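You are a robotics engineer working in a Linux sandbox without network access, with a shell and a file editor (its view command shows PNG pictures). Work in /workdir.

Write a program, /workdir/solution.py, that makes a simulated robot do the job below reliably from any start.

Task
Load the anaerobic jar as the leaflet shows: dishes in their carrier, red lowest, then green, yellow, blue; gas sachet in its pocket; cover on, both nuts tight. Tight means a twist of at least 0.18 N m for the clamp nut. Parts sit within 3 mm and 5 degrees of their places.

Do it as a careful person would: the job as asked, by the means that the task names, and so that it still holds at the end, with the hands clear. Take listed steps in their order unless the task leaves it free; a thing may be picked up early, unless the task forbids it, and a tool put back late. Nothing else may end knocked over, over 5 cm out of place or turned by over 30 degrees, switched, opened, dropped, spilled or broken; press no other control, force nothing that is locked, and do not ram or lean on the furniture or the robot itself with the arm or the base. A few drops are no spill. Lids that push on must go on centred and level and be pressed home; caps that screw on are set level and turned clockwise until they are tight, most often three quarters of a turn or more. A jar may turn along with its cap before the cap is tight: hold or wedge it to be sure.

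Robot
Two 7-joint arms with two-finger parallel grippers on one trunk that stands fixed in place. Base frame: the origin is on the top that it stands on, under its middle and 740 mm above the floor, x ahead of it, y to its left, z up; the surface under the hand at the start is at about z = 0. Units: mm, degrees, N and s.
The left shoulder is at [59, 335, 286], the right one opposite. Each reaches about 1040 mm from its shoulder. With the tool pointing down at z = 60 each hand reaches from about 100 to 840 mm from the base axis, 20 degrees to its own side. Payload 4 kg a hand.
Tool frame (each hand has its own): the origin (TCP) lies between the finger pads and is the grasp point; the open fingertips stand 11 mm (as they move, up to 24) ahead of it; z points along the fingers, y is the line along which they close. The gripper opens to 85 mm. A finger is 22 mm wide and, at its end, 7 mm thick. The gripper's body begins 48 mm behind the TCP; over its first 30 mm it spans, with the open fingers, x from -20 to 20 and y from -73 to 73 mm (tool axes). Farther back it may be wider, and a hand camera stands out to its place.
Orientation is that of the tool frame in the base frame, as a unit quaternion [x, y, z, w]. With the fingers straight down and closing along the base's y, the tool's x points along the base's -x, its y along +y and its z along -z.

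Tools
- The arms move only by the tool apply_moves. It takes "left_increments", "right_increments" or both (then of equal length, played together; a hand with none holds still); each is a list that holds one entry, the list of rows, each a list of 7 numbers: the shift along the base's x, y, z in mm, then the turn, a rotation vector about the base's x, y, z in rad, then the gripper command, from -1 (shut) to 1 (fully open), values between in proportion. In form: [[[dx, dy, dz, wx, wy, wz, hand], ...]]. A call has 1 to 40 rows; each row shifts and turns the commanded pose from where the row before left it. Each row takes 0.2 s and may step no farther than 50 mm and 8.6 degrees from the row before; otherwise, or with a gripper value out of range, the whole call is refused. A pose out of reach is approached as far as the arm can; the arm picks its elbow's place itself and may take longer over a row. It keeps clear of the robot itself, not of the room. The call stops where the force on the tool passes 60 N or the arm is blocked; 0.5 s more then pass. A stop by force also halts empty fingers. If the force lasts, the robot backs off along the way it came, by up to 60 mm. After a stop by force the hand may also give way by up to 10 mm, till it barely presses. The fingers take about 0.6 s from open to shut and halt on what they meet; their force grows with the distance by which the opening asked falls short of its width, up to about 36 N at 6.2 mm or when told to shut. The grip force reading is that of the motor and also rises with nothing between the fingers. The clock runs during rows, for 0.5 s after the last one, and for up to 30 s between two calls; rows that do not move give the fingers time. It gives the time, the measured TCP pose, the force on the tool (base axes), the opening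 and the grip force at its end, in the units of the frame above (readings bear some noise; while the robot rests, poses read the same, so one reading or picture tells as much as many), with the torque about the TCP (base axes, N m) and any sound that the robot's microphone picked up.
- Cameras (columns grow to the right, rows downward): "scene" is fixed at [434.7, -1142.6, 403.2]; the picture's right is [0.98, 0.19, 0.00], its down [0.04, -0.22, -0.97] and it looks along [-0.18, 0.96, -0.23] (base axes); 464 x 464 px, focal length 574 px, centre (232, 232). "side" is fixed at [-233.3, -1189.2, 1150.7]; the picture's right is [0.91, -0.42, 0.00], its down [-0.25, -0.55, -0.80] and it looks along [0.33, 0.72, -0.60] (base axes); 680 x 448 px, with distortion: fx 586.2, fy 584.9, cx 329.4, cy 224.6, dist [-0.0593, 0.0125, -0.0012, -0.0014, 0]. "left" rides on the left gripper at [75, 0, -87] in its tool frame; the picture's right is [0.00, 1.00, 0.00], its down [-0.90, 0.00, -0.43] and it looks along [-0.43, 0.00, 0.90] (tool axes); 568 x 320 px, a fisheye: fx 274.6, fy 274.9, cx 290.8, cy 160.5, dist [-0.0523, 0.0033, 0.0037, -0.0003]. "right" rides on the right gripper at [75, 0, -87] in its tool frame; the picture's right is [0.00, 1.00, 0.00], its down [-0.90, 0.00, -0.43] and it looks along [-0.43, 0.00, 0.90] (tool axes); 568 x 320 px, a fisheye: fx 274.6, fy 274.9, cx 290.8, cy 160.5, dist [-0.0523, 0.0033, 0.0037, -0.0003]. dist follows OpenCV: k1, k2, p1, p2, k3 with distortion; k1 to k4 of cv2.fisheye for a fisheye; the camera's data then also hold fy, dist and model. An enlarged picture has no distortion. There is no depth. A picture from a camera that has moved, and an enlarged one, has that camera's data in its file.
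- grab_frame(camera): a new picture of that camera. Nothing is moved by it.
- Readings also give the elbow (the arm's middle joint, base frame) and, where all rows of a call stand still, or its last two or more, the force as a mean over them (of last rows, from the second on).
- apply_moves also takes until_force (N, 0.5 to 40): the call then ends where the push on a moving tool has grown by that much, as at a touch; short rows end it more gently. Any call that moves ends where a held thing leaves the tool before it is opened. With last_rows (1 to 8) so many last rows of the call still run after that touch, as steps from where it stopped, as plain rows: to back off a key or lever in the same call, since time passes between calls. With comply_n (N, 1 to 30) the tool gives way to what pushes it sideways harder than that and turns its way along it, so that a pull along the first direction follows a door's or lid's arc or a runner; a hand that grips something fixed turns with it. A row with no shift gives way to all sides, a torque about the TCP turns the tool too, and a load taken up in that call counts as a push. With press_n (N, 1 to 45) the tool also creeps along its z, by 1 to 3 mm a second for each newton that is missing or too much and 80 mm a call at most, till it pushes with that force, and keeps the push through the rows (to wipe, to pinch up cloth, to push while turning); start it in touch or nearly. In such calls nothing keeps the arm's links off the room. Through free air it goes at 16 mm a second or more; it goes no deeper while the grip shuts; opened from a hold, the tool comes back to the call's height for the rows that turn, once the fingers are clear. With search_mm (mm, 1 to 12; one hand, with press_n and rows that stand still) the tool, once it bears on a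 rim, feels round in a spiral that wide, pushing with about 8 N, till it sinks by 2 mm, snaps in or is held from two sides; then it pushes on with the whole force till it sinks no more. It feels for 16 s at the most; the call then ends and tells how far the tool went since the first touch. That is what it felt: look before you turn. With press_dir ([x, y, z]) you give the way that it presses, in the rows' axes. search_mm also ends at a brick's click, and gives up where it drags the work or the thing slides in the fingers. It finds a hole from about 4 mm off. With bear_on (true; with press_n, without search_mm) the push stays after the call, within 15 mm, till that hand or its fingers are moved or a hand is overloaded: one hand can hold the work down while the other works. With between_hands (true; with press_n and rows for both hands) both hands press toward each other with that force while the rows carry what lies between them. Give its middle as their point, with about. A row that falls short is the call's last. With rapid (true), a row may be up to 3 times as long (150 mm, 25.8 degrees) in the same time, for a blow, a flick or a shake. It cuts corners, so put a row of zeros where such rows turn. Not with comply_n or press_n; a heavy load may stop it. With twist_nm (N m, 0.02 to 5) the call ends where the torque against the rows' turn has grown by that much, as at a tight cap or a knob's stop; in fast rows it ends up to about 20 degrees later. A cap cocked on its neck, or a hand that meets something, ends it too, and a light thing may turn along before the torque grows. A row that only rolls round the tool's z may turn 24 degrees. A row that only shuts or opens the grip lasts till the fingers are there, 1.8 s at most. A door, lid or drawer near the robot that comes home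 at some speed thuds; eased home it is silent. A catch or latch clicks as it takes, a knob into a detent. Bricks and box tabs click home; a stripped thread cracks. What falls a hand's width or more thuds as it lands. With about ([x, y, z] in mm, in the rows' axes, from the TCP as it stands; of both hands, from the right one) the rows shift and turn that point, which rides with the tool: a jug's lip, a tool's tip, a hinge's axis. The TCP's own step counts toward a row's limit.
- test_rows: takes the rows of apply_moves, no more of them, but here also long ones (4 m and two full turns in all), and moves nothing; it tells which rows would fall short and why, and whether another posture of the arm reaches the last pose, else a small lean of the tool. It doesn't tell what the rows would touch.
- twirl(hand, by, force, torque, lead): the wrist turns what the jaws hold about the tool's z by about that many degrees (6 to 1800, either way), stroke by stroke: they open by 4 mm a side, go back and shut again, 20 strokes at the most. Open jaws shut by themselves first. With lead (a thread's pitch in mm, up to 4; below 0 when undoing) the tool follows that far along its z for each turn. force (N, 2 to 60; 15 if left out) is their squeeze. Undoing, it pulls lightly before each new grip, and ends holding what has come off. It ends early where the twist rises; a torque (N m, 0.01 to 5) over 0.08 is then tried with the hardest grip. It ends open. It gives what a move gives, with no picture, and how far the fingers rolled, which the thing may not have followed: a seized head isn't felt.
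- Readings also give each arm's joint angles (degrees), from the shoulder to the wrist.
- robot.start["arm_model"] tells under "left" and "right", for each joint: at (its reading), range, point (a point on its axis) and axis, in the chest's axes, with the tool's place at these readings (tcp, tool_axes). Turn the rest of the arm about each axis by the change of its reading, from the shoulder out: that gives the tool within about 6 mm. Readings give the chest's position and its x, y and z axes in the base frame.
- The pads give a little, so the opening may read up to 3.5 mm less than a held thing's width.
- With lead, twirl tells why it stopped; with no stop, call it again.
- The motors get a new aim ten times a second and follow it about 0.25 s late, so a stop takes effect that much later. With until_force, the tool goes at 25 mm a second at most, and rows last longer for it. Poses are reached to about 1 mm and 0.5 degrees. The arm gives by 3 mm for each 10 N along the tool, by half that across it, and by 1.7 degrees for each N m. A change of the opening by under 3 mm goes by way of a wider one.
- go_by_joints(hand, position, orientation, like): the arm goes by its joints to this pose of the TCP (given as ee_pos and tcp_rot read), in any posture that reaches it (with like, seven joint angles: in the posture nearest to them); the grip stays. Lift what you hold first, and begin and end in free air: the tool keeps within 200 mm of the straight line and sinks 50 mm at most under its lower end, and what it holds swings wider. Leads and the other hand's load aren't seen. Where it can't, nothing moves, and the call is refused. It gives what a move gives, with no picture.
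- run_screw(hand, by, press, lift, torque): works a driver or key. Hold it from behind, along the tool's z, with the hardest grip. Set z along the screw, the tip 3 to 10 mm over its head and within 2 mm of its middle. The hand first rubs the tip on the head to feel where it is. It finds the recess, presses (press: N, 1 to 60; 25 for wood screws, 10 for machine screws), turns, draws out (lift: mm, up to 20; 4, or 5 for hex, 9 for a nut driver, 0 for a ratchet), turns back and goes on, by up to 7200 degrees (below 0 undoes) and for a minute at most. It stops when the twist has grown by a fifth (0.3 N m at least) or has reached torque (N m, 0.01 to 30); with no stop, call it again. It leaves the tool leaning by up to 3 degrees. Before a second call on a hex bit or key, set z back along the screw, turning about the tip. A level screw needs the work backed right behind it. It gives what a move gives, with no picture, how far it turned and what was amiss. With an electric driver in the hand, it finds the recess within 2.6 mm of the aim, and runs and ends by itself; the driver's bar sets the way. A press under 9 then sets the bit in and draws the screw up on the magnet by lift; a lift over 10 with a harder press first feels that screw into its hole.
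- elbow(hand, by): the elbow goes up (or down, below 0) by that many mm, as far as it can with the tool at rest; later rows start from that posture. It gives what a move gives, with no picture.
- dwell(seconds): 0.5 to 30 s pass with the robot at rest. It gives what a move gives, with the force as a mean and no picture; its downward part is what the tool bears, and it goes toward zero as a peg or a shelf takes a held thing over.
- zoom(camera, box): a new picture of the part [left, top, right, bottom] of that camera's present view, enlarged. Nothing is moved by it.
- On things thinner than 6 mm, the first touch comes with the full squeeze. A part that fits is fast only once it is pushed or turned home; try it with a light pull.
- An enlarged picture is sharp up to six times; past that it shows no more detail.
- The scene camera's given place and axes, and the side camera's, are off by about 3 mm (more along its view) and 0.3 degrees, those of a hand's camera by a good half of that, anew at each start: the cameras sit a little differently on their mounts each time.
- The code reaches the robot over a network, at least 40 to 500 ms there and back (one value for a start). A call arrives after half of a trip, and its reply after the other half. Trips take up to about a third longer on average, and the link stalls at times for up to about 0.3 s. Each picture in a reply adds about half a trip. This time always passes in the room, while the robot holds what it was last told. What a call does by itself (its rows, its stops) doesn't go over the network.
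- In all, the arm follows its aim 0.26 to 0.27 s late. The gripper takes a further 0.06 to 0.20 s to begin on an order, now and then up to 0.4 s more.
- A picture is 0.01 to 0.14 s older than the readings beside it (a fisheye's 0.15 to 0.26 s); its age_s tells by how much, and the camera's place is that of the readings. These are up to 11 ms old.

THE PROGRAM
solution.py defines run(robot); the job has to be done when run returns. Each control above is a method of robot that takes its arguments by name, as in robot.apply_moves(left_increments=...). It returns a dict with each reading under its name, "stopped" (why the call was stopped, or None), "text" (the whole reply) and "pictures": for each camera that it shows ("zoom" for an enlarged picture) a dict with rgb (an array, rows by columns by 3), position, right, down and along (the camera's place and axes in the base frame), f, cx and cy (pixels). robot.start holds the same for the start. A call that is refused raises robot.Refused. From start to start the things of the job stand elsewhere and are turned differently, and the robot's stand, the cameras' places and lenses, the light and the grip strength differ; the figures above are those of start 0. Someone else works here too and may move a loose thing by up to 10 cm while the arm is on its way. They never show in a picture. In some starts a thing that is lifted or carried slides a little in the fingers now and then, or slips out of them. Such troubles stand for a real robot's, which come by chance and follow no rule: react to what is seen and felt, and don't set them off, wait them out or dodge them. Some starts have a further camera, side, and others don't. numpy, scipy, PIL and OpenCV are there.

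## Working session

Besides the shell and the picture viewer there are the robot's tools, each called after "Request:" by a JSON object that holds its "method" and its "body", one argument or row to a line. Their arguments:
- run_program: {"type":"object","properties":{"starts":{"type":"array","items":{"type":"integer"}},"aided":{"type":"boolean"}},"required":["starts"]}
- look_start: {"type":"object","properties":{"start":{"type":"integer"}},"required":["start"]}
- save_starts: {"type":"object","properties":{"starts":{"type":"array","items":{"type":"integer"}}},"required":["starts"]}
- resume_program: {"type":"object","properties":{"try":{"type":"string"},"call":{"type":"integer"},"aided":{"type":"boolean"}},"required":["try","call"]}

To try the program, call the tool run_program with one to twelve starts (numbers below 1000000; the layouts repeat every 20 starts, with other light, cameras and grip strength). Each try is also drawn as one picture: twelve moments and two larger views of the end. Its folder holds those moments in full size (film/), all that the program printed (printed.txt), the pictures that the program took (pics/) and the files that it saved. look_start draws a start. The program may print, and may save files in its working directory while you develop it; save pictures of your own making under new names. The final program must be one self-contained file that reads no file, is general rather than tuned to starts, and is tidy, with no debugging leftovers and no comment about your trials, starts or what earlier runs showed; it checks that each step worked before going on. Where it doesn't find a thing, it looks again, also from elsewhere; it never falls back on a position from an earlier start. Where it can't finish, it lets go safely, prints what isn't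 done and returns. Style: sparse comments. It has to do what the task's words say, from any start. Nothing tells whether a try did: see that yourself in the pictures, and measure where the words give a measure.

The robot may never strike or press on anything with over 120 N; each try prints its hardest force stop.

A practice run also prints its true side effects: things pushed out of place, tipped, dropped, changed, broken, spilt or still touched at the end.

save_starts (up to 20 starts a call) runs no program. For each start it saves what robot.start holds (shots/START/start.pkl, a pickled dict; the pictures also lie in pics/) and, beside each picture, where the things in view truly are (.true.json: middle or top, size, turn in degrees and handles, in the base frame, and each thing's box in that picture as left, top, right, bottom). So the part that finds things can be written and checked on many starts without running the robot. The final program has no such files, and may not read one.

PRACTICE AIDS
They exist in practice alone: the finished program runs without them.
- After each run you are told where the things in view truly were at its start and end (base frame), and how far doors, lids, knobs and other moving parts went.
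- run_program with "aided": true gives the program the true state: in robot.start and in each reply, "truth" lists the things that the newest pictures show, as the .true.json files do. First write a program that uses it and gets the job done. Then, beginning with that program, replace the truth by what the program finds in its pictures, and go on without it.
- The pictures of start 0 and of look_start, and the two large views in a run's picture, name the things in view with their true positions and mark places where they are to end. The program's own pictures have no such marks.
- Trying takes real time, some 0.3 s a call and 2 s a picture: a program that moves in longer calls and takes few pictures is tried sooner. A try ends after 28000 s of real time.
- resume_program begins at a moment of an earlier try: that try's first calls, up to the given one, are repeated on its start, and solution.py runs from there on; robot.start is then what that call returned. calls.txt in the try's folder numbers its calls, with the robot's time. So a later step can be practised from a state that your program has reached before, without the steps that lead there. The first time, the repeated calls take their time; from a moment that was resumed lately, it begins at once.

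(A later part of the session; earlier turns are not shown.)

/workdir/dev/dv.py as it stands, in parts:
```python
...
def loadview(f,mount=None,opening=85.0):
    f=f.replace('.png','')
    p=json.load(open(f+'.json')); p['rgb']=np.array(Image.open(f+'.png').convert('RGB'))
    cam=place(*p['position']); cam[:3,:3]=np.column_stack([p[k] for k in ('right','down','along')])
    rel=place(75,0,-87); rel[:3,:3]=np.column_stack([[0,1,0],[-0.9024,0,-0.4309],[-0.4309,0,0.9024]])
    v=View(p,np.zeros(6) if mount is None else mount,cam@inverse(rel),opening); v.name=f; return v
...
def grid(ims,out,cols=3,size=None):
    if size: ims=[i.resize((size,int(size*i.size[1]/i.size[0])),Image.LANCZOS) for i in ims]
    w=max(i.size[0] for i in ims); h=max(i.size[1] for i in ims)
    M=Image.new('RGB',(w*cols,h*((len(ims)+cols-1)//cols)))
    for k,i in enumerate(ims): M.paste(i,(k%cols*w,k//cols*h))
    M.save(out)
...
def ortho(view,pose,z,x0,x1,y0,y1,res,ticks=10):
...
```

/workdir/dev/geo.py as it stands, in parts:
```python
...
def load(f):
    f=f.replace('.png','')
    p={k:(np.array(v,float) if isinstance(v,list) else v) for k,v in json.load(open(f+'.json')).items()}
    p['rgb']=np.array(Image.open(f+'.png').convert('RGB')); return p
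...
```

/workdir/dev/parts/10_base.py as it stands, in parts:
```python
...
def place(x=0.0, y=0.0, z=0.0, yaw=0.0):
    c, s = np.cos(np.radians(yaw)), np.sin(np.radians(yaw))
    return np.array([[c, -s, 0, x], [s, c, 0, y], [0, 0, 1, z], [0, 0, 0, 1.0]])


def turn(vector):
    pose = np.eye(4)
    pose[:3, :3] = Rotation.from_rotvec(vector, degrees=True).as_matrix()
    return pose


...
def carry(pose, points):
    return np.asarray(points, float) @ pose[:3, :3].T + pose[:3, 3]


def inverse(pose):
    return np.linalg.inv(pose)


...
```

View /workdir/pics/m.png

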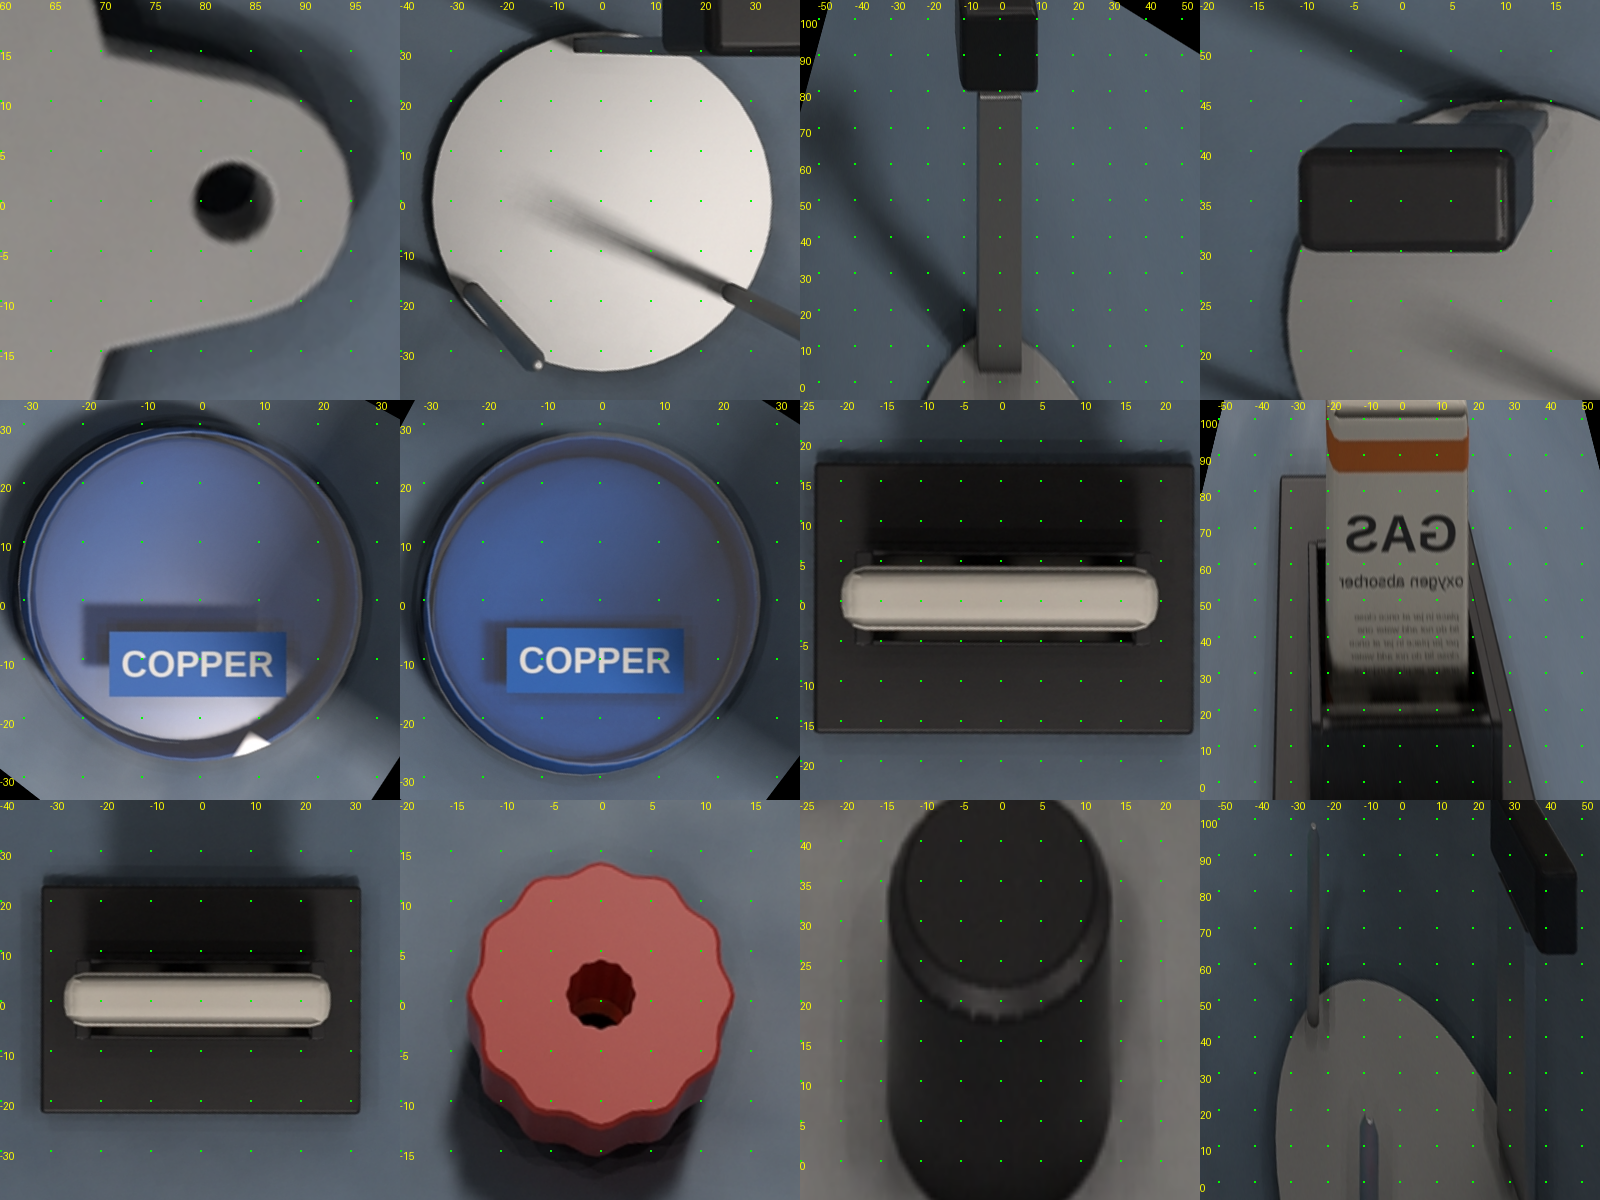

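```bash
cd /workdir/dev; cat > g3.py <<'E'
from dv import *
for i in (0,1,2,5,14,17):
    s=pickle.load(open(f'../shots/{i}/start.pkl','rb'))
    for h in ('left','right'):
        p=s['pictures'][h]; T=place(*s[h+'_ee_pos']); T[:3,:3]=Rotation.from_quat(s[h+'_tcp_rot']).as_matrix()
        print(i,h,carry(inverse(T),p['position']),(T[:3,:3].T@p['along']).round(4).tolist(),p['f'],p['cx'],p['cy'],p['rgb'].shape)
vs=[loadview(f'../runs/003_start0/pics/{f}') for f in sorted(os.listdir('../runs/003_start0/pics')) if f.endswith('zoom.png')]
slope=np.degrees(np.arctan2(265,150))
Lf=place(645,28,0,-82)@place(0,-96.5)@turn([slope,0,0])
grid([ortho(vs[2],Lf,0,0,110,160,270,.22,0),ortho(vs[5],Lf,0,-110,0,75,185,.22,0),ortho(vs[9],Lf,0,-60,50,0,110,.22,0)],'../pics/m.png',3)
E
python3 g3.py
```

```text
0 left [ 75.   -0.2 -87.8] [-0.4309, 0.0008, 0.9024] 274.6 290.8 160.5 (320, 568, 3)
0 right [ 74.8   -0.12 -87.6 ] [-0.4314, -0.0001, 0.9022] 274.6 290.8 160.5 (320, 568, 3)
1 left [ 74.9  -0.2 -87.6] [-0.4319, 0.0014, 0.9019] 274.6 290.8 160.5 (320, 568, 3)
1 right [ 74.9   0.1 -87.3] [-0.4316, 0.0014, 0.902] 274.6 290.8 160.5 (320, 568, 3)
2 left [ 75.1  -0.1 -87.8] [-0.4297, -0.0017, 0.903] 274.6 290.8 160.5 (320, 568, 3)
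2 right [ 75.    0.1 -87.6] [-0.4305, -0.0019, 0.9026] 274.6 290.8 160.5 (320, 568, 3)
5 left [ 75.2   0.3 -87.8] [-0.4284, -0.0004, 0.9036] 274.6 290.8 160.5 (320, 568, 3)
5 right [ 75.    0.5 -87.2] [-0.4282, -0.0003, 0.9037] 274.6 290.8 160.5 (320, 568, 3)
14 left [ 75.3    0.25 -87.9 ] [-0.4294, -0.0013, 0.9031] 274.6 290.8 160.5 (320, 568, 3)
14 right [ 75.2   0.1 -87.4] [-0.4295, 0.0003, 0.9031] 274.6 290.8 160.5 (320, 568, 3)
17 left [ 74.9  -0.3 -87.9] [-0.4306, 0.0009, 0.9026] 274.6 290.8 160.5 (320, 568, 3)
17 right [ 75.7  -0.4 -87.4] [-0.4303, 0.0012, 0.9026] 274.6 290.8 160.5 (320, 568, 3)
```

View /workdir/pics/m.png

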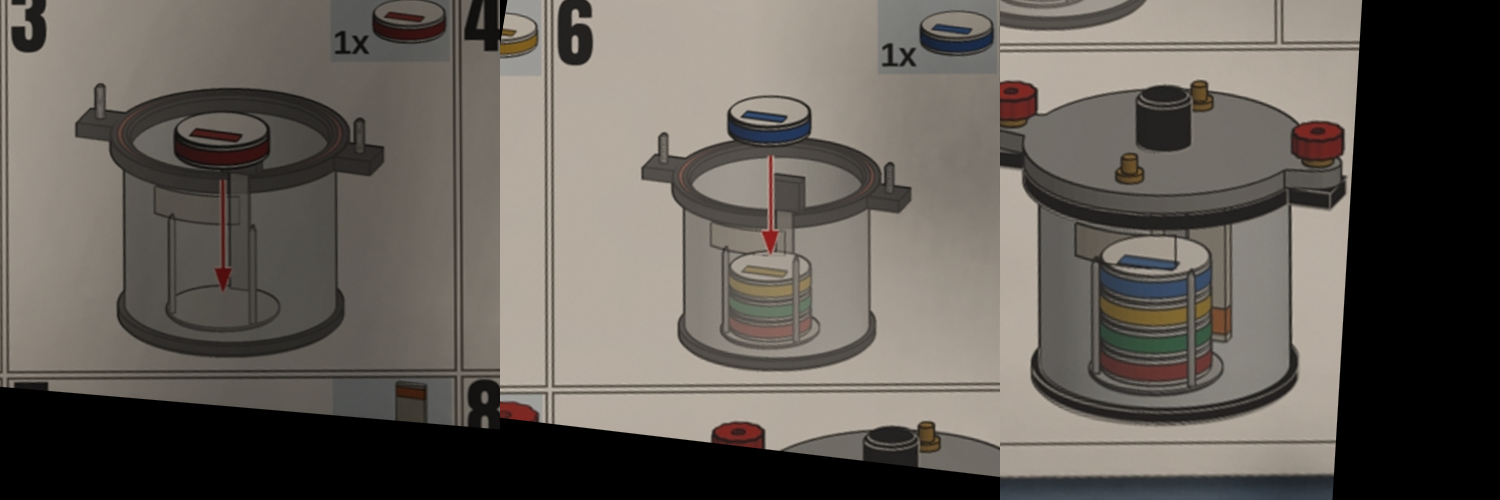

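```bash
cd /workdir/dev; ls -la . parts; cat parts/10_base.py parts/20_view.py
```

```text
.:
total 76
drwxr-xr-x 3 agent agent 4096 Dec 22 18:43 .
drwxr-xr-x 7 agent agent 4096 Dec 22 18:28 ..
-rw-r--r-- 1 agent agent 2061 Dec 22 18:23 base0.py
-rwxr-xr-x 1 agent agent  191 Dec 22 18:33 build_dev.sh
-rw-r--r-- 1 agent agent 2225 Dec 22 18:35 collect.py
-rw-r--r-- 1 agent agent 4260 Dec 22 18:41 dv.py
-rw-r--r-- 1 agent agent 1955 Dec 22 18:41 g1.py
-rw-r--r-- 1 agent agent 3179 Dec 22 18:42 g2.py
-rw-r--r-- 1 agent agent  732 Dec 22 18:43 g3.py
-rw-r--r-- 1 agent agent 1745 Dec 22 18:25 geo.py
-rw-r--r-- 1 agent agent  276 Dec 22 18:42 m0.pkl
-rw-r--r-- 1 agent agent 1362 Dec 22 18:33 mktruth.py
-rw-r--r-- 1 agent agent  693 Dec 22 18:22 mont.py
drwxr-xr-x 2 agent agent 4096 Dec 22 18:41 parts
-rw-r--r-- 1 agent agent 1840 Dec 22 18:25 t1.py
-rw-r--r-- 1 agent agent  499 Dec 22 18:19 tab.py
-rw-r--r-- 1 agent agent 7694 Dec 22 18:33 truth.json

parts:
total 32
drwxr-xr-x 2 agent agent  4096 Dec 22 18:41 .
drwxr-xr-x 3 agent agent  4096 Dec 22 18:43 ..
-rw-r--r-- 1 agent agent  1831 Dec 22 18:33 10_base.py
-rw-r--r-- 1 agent agent 12131 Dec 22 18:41 20_view.py
-rw-r--r-- 1 agent agent  6229 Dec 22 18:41 40_arm.py
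"""Loads the anaerobic jar: dishes into the carrier, carrier and sachet into the jar, cover, nuts.

Units are mm, degrees and N. Poses are 4 x 4 matrices; a part's origin is the middle of its foot.
"""
import itertools

import cv2
import numpy as np
from scipy import ndimage
from scipy.optimize import least_squares
from scipy.spatial.transform import Rotation


class Trouble(Exception):
    """A step did not work and may be tried again."""


def place(x=0.0, y=0.0, z=0.0, yaw=0.0):
    c, s = np.cos(np.radians(yaw)), np.sin(np.radians(yaw))
    return np.array([[c, -s, 0, x], [s, c, 0, y], [0, 0, 1, z], [0, 0, 0, 1.0]])


def turn(vector):
    pose = np.eye(4)
    pose[:3, :3] = Rotation.from_rotvec(vector, degrees=True).as_matrix()
    return pose


def tool(x, y, z, yaw, pitch=0.0):
    """Fingers down, camera looking along yaw; a positive pitch swings the fingers to the camera's side."""
    return place(x, y, z, yaw) @ turn([0, 180 + pitch, 0])


def raised(pose, by):
    return place(z=by) @ pose


def at_height(pose, z):
    return raised(pose, z - pose[2, 3])


def carry(pose, points):
    return np.asarray(points, float) @ pose[:3, :3].T + pose[:3, 3]


def inverse(pose):
    return np.linalg.inv(pose)


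def yaw_of(pose):
    return np.degrees(np.arctan2(-pose[0, 1], pose[1, 1]))


def tilt_of(pose):
    return np.degrees(np.arccos(np.clip(pose[2, 2], -1, 1)))


def wrap(angle, period=360.0):
    return (angle + period / 2) % period - period / 2


def turn_between(a, b):
    return Rotation.from_matrix(b[:3, :3] @ a[:3, :3].T).as_rotvec(degrees=True)


def apart(a, b):
    return float(np.linalg.norm(a[:2, 3] - b[:2, 3]))


def unit(v):
    return v / (np.linalg.norm(v, axis=-1, keepdims=True) + 1e-12)


def ramp(value, low, high):
    return np.clip((value - low) / (high - low), 0.0, 1.0)


# ---------------------------------------------------------------- pictures and edge fitting

CAMERA_AT = np.array([75.0, 0.0, -87.0])
ANY, LIGHTER, DARKER = np.zeros(3), np.ones(3) / 3, -np.ones(3) / 3
REDDER = np.array([0.7, -0.4, -0.3])


def tip_ahead(opening):
    """How far the fingertips stand ahead of the TCP."""
    return np.sqrt(57.5 ** 2 - (opening / 2 - 5.7) ** 2) - 33.0


def hand_boxes(opening):
    """The hand as boxes (low corner, high corner) in the tool frame, the fingers' six first."""
    half, tip = opening / 2, tip_ahead(opening)
    finger = [((-11, half, tip - 38), (11, half + 7, tip)),
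              ((-11, half + 7, tip - 42), (11, half + 14, tip - 8)),
              ((-20, min(half, 15), -85), (20, half + 31, tip - 38))]
    mirrored = [((low[0], -high[1], low[2]), (high[0], -low[1], high[2])) for low, high in finger]
    return [*finger, *mirrored,
            ((-20, -70, -90), (20, 70, -62)), ((66, -17, -114), (102, 17, -78)), ((38, -10, -126), (70, 10, -100)),
            ((-54, -18, -118), (-22, 18, -79)), ((-38, -38, -140), (38, 38, -97)), ((30, -46, -163), (80, 46, -138)),
            ((-45, -45, -350), (45, 45, -140))]


def box_points(low, high, spacing):
    axes = [np.linspace(a, b, int(np.ceil((b - a) / spacing)) + 1) for a, b in zip(low, high)]
    return np.stack(np.meshgrid(*axes, indexing="ij"), -1).reshape(-1, 3)


def shift(change):
    """The small motion (x, y, z, and a rotation vector) as a pose."""
    pose = turn(change[3:])
    pose[:3, 3] = change[:3]
    return pose


class View:
    """A picture from a hand's camera; mount is that camera's offset from its given place."""

    def __init__(self, picture, mount, tool_pose, opening):
        self.rgb = np.asarray(picture["rgb"], np.float32)
        self.mount, self.tool = mount, tool_pose
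        self.given = place(*picture["position"])
        self.given[:3, :3] = np.column_stack([picture[k] for k in ("right", "down", "along")])
        self.focal = np.array([picture["f"], picture.get("fy", picture["f"])])
        self.centre = np.array([picture["cx"], picture["cy"]])
        self.fisheye = np.array(picture["dist"]) if picture.get("model") == "fisheye" else None
        self.clear = np.ones(self.rgb.shape[:2], np.uint8)
        if self.fisheye is not None:
            self.clear[:] = 0
            cv2.circle(self.clear, (self.rgb.shape[1] // 2, self.rgb.shape[0] // 2), self.rgb.shape[1] // 2 - 8, 1, -1)
        for low, high in hand_boxes(opening)[:6]:
            self.hide(carry(tool_pose, box_points(np.subtract(low, 1.5), np.add(high, 1.5), 12)))

    @property
    def camera(self):
        return self.given @ shift(self.mount)

    def hide(self, points):
        pixels = np.clip(self.project(points), -5000, 5000).astype(np.int32)
        cv2.fillConvexPoly(self.clear, cv2.convexHull(pixels), 0)

    def project(self, points, mount=None):
        camera = self.camera if mount is None else self.given @ shift(mount)
        local = (points - camera[:3, 3]) @ camera[:3, :3]
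        if self.fisheye is None:
            scale = 1 / np.maximum(local[..., 2], 1.0)
        else:
            off = np.hypot(local[..., 0], local[..., 1]) + 1e-9
            angle = np.arctan2(off, local[..., 2])
            scale = angle * np.polyval([*self.fisheye[::-1], 1], np.minimum(angle, 1.5) ** 2) / off
        return self.centre + self.focal * local[..., :2] * scale[..., None]

    def sample(self, pixels, image=None):
        image = self.rgb if image is None else image
        flat = pixels.reshape(-1, 2).astype(np.float32)
        padded = np.zeros((-(-len(flat) // 1024) * 1024, 2), np.float32)
        padded[:len(flat)] = flat
        values = cv2.remap(image, padded.reshape(-1, 1024, 2), None, cv2.INTER_LINEAR)
        return values.reshape(len(padded), -1)[:len(flat)].reshape(pixels.shape[:-1] + image.shape[2:])

    def sees(self, pixels):
        return self.sample(pixels, self.clear) > 0


def arc(radius, z, centre=(0, 0), start=0.0, end=360.0, spacing=3.0):
    """Edge points as rows of position, outward normal and tangent."""
    count = max(4, int(radius * np.radians(end - start) / spacing))
    angle = np.radians(start + (np.arange(count) + 0.5) * (end - start) / count)
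    c, s, zero = np.cos(angle), np.sin(angle), np.zeros(count)
    return np.column_stack([centre[0] + radius * c, centre[1] + radius * s, zero + z, c, s, zero, -s, c, zero])


def line(start, end, normal, spacing=2.0):
    start, end = np.array(start, float), np.array(end, float)
    count = max(2, int(np.linalg.norm(end - start) / spacing))
    points = start + (np.arange(count)[:, None] + 0.5) / count * (end - start)
    return np.column_stack([points, np.tile([*unit(np.array(normal, float)), *unit(end - start)], (count, 1))])


def rectangle(x0, x1, y0, y1, z, inset=1.0, spacing=2.0):
    return np.vstack([line((x0 + inset, y0, z), (x1 - inset, y0, z), (0, -1, 0), spacing),
                      line((x0 + inset, y1, z), (x1 - inset, y1, z), (0, 1, 0), spacing),
                      line((x0, y0 + inset, z), (x0, y1 - inset, z), (-1, 0, 0), spacing),
                      line((x1, y0 + inset, z), (x1, y1 - inset, z), (1, 0, 0), spacing)])


def facing(edges, eye):
    return np.sum((eye - edges[:, :3]) * edges[:, 3:6], axis=1) > 0


def far_side(edges, eye):
    return edges[~facing(edges, eye)]


def near_side(edges, eye):
    return edges[facing(edges, eye)]


def outline(top, foot_z, eye):
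    """The silhouette of an upright prism, given its top edge."""
    edges = top.copy()
    edges[facing(top, eye), 2] = foot_z
    return edges


def flanks(centre, radius, low, high, eye):
    """The two silhouette lines of an upright cylinder."""
    way = eye[:2] - centre
    half = np.arccos(min(1.0, radius / (np.linalg.norm(way) + 1e-9)))
    lines = []
    for angle in np.arctan2(way[1], way[0]) + np.array([half, -half]):
        normal = np.array([np.cos(angle), np.sin(angle)])
        foot = centre + radius * normal
        lines.append(line((*foot, low), (*foot, high), (*normal, 0), 3.0))
    return np.vstack(lines)


def half_turned(edges):
    return np.vstack([edges, edges * np.tile([-1, -1, 1], 3)])


def marked(*groups):
    """Joins (edges, colour step going outward) pairs into one table."""
    return np.vstack([np.column_stack([edges, np.tile(step, (len(edges), 1))]) for edges, step in groups])


def drawn(view, shape, pose):
    """The shape's edges that the view can show: table, pixels, pixel normals and pixels per mm."""
    edges = shape(carry(inverse(pose), view.camera[:3, 3]))
    pixels, outer, ahead = (view.project(carry(pose, edges[:, :3] + step))
                            for step in (0, 0.2 * edges[:, 3:6], 0.2 * edges[:, 6:9]))
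    normals = unit((ahead - pixels)[:, ::-1] * [1, -1])
    normals *= np.sign(np.sum(normals * (outer - pixels), axis=1))[:, None]
    scale = view.focal[0] / np.linalg.norm(carry(pose, edges[:, :3]) - view.camera[:3, 3], axis=1)
    keep = view.sees(pixels + 3 * normals) & view.sees(pixels - 3 * normals)
    return edges[keep], pixels[keep], normals[keep], scale[keep]


def contrast(inner, outer, expected):
    """The colour step across an edge against the local brightness, counted only the expected way."""
    step = (outer - inner) / ((inner + outer).mean(-1, keepdims=True) / 2 + 25)
    return np.where(expected.any(-1), np.sum(step * expected, -1), np.linalg.norm(step, axis=-1) / np.sqrt(3))


def trace(view, shape, pose, within):
    """Looks across each edge, within so many mm, for where the picture has it."""
    edges, pixels, normals, scale = drawn(view, shape, pose)
    if len(edges) < 8:
        raise Trouble("too little of the part is in view")
    span = np.maximum(within * scale, 2.0)
    along = np.linspace(-1, 1, 41)
    probes = pixels[:, None] + (span[:, None] * along)[..., None] * normals[:, None]
    gap = np.maximum(1.0, span / 16)[:, None, None] * normals[:, None]
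    image = cv2.GaussianBlur(view.rgb, (0, 0), 0.8)
    inner, outer = view.sample(probes - gap, image), view.sample(probes + gap, image)
    level = (inner + outer).mean((1, 2), keepdims=True) / 2 + 25
    step, expected = (outer - inner) / level, edges[:, None, 9:]
    response = np.where(expected.any(-1), np.sum(step * expected, -1), np.linalg.norm(step, axis=-1) / np.sqrt(3))
    peaks = response * (response >= ndimage.maximum_filter1d(response, 3, axis=1))
    best = 1 + np.argmax((np.sqrt(np.maximum(peaks, 0)) * (1 - 0.6 * along ** 2))[:, 1:-1], axis=1)
    before, here, after = (response[np.arange(len(best)), best + k] for k in (-1, 0, 1))
    fine = np.clip((before - after) / (2 * np.minimum(before - 2 * here + after, -1e-9)), -0.5, 0.5)
    found = pixels + ((along[best] + fine / 20) * span)[:, None] * normals
    return edges[:, :3], found, normals / scale[:, None], ramp(here, 0.012, 0.06) * (here >= np.maximum(before, after))


FLAT, LEVEL, FREE = (0, 1, 5), (0, 1, 2, 5), (0, 1, 2, 3, 4, 5)


def fit(views, shape, pose, free=FLAT, ranges=(3.0, 1.5, 0.8, 0.6), mounts=False, stiffness=0.02):
    """Moves the pose (and the camera's mount, if asked) onto the pictures' edges.

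    Returns the pose and the share of the shape's edges that were found in their place.
    """
    free = list(free)
    for within in ranges:
        traces = [trace(view, shape, pose, within) for view in views]

        def moved(values):
            change = np.zeros(6)
            change[free] = values[:len(free)]
            return pose @ shift(change)

        def misses(values):
            mount, trial = values[len(free):] if mounts else None, moved(values)
            return np.concatenate([np.sum((view.project(carry(trial, points), mount) - found) * normals, axis=1)
                                   for view, (points, found, normals, _) in zip(views, traces)])

        strength = np.concatenate([entry[3] for entry in traces])
        values = np.r_[np.zeros(len(free)), views[0].mount if mounts else []]
        prior = np.r_[np.full(len(free), stiffness), [0.3, 0.3, 0.3, 3, 3, 3] if mounts else []]
        slopes = np.column_stack([(misses(values + 0.01 * step) - misses(values)) / 0.01 for step in np.eye(len(values))])
        for width in within * np.array([1.0, 0.5, 0.3, 0.25, 0.25]):
            miss = misses(values)
            weighted = slopes.T * (strength / (1 + (miss / width) ** 2) ** 2)
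            values = values - np.linalg.solve(weighted @ slopes + np.diag(prior ** 2), weighted @ miss + prior ** 2 * values)
        share = float(np.mean(strength * (np.abs(misses(values)) < 0.45)))
        pose = moved(values)
        if mounts:
            views[0].mount[:] = values[len(free):]
    return pose, share


def search(view, shape, pose, radius, yaws=(0.0,), step=2.0):
    """The best few places for the shape within a radius of the pose, the best first."""
    offsets = box_points((-radius, -radius, 0), (radius, radius, 0), step)
    offsets = offsets[np.linalg.norm(offsets, axis=1) <= radius + 0.1]
    per_mm = view.focal[0] / np.linalg.norm(pose[:3, 3] - view.camera[:3, 3])
    image = cv2.GaussianBlur(view.rgb, (0, 0), max(0.7, 0.3 * step * per_mm))
    found = []
    for yaw in yaws:
        trial = pose @ place(yaw=yaw)
        edges, _, normals, scale = drawn(view, shape, trial)
        if len(edges) < 8:
            continue
        some = slice(None, None, len(edges) // 160 + 1)
        edges, gap = edges[some], (normals * np.maximum(0.6 * step * scale, 1.0)[:, None])[some]
        pixels = view.project(carry(trial, edges[:, :3]) + offsets[:, None])
        response = contrast(view.sample(pixels - gap, image), view.sample(pixels + gap, image), edges[:, 9:])
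        scores = np.mean(np.tanh(response / 0.12) * view.sees(pixels - gap) * view.sees(pixels + gap), axis=1)
        found += [(scores[k], place(*offsets[k]) @ trial) for k in np.argsort(-scores)[:12]]
    best = []
    for _, trial in sorted(found, key=lambda entry: -entry[0]):
        if all(apart(trial, other) > 1.6 * step or abs(wrap(yaw_of(trial) - yaw_of(other))) > 12 for other in best):
            best.append(trial)
    return best[:3]
```

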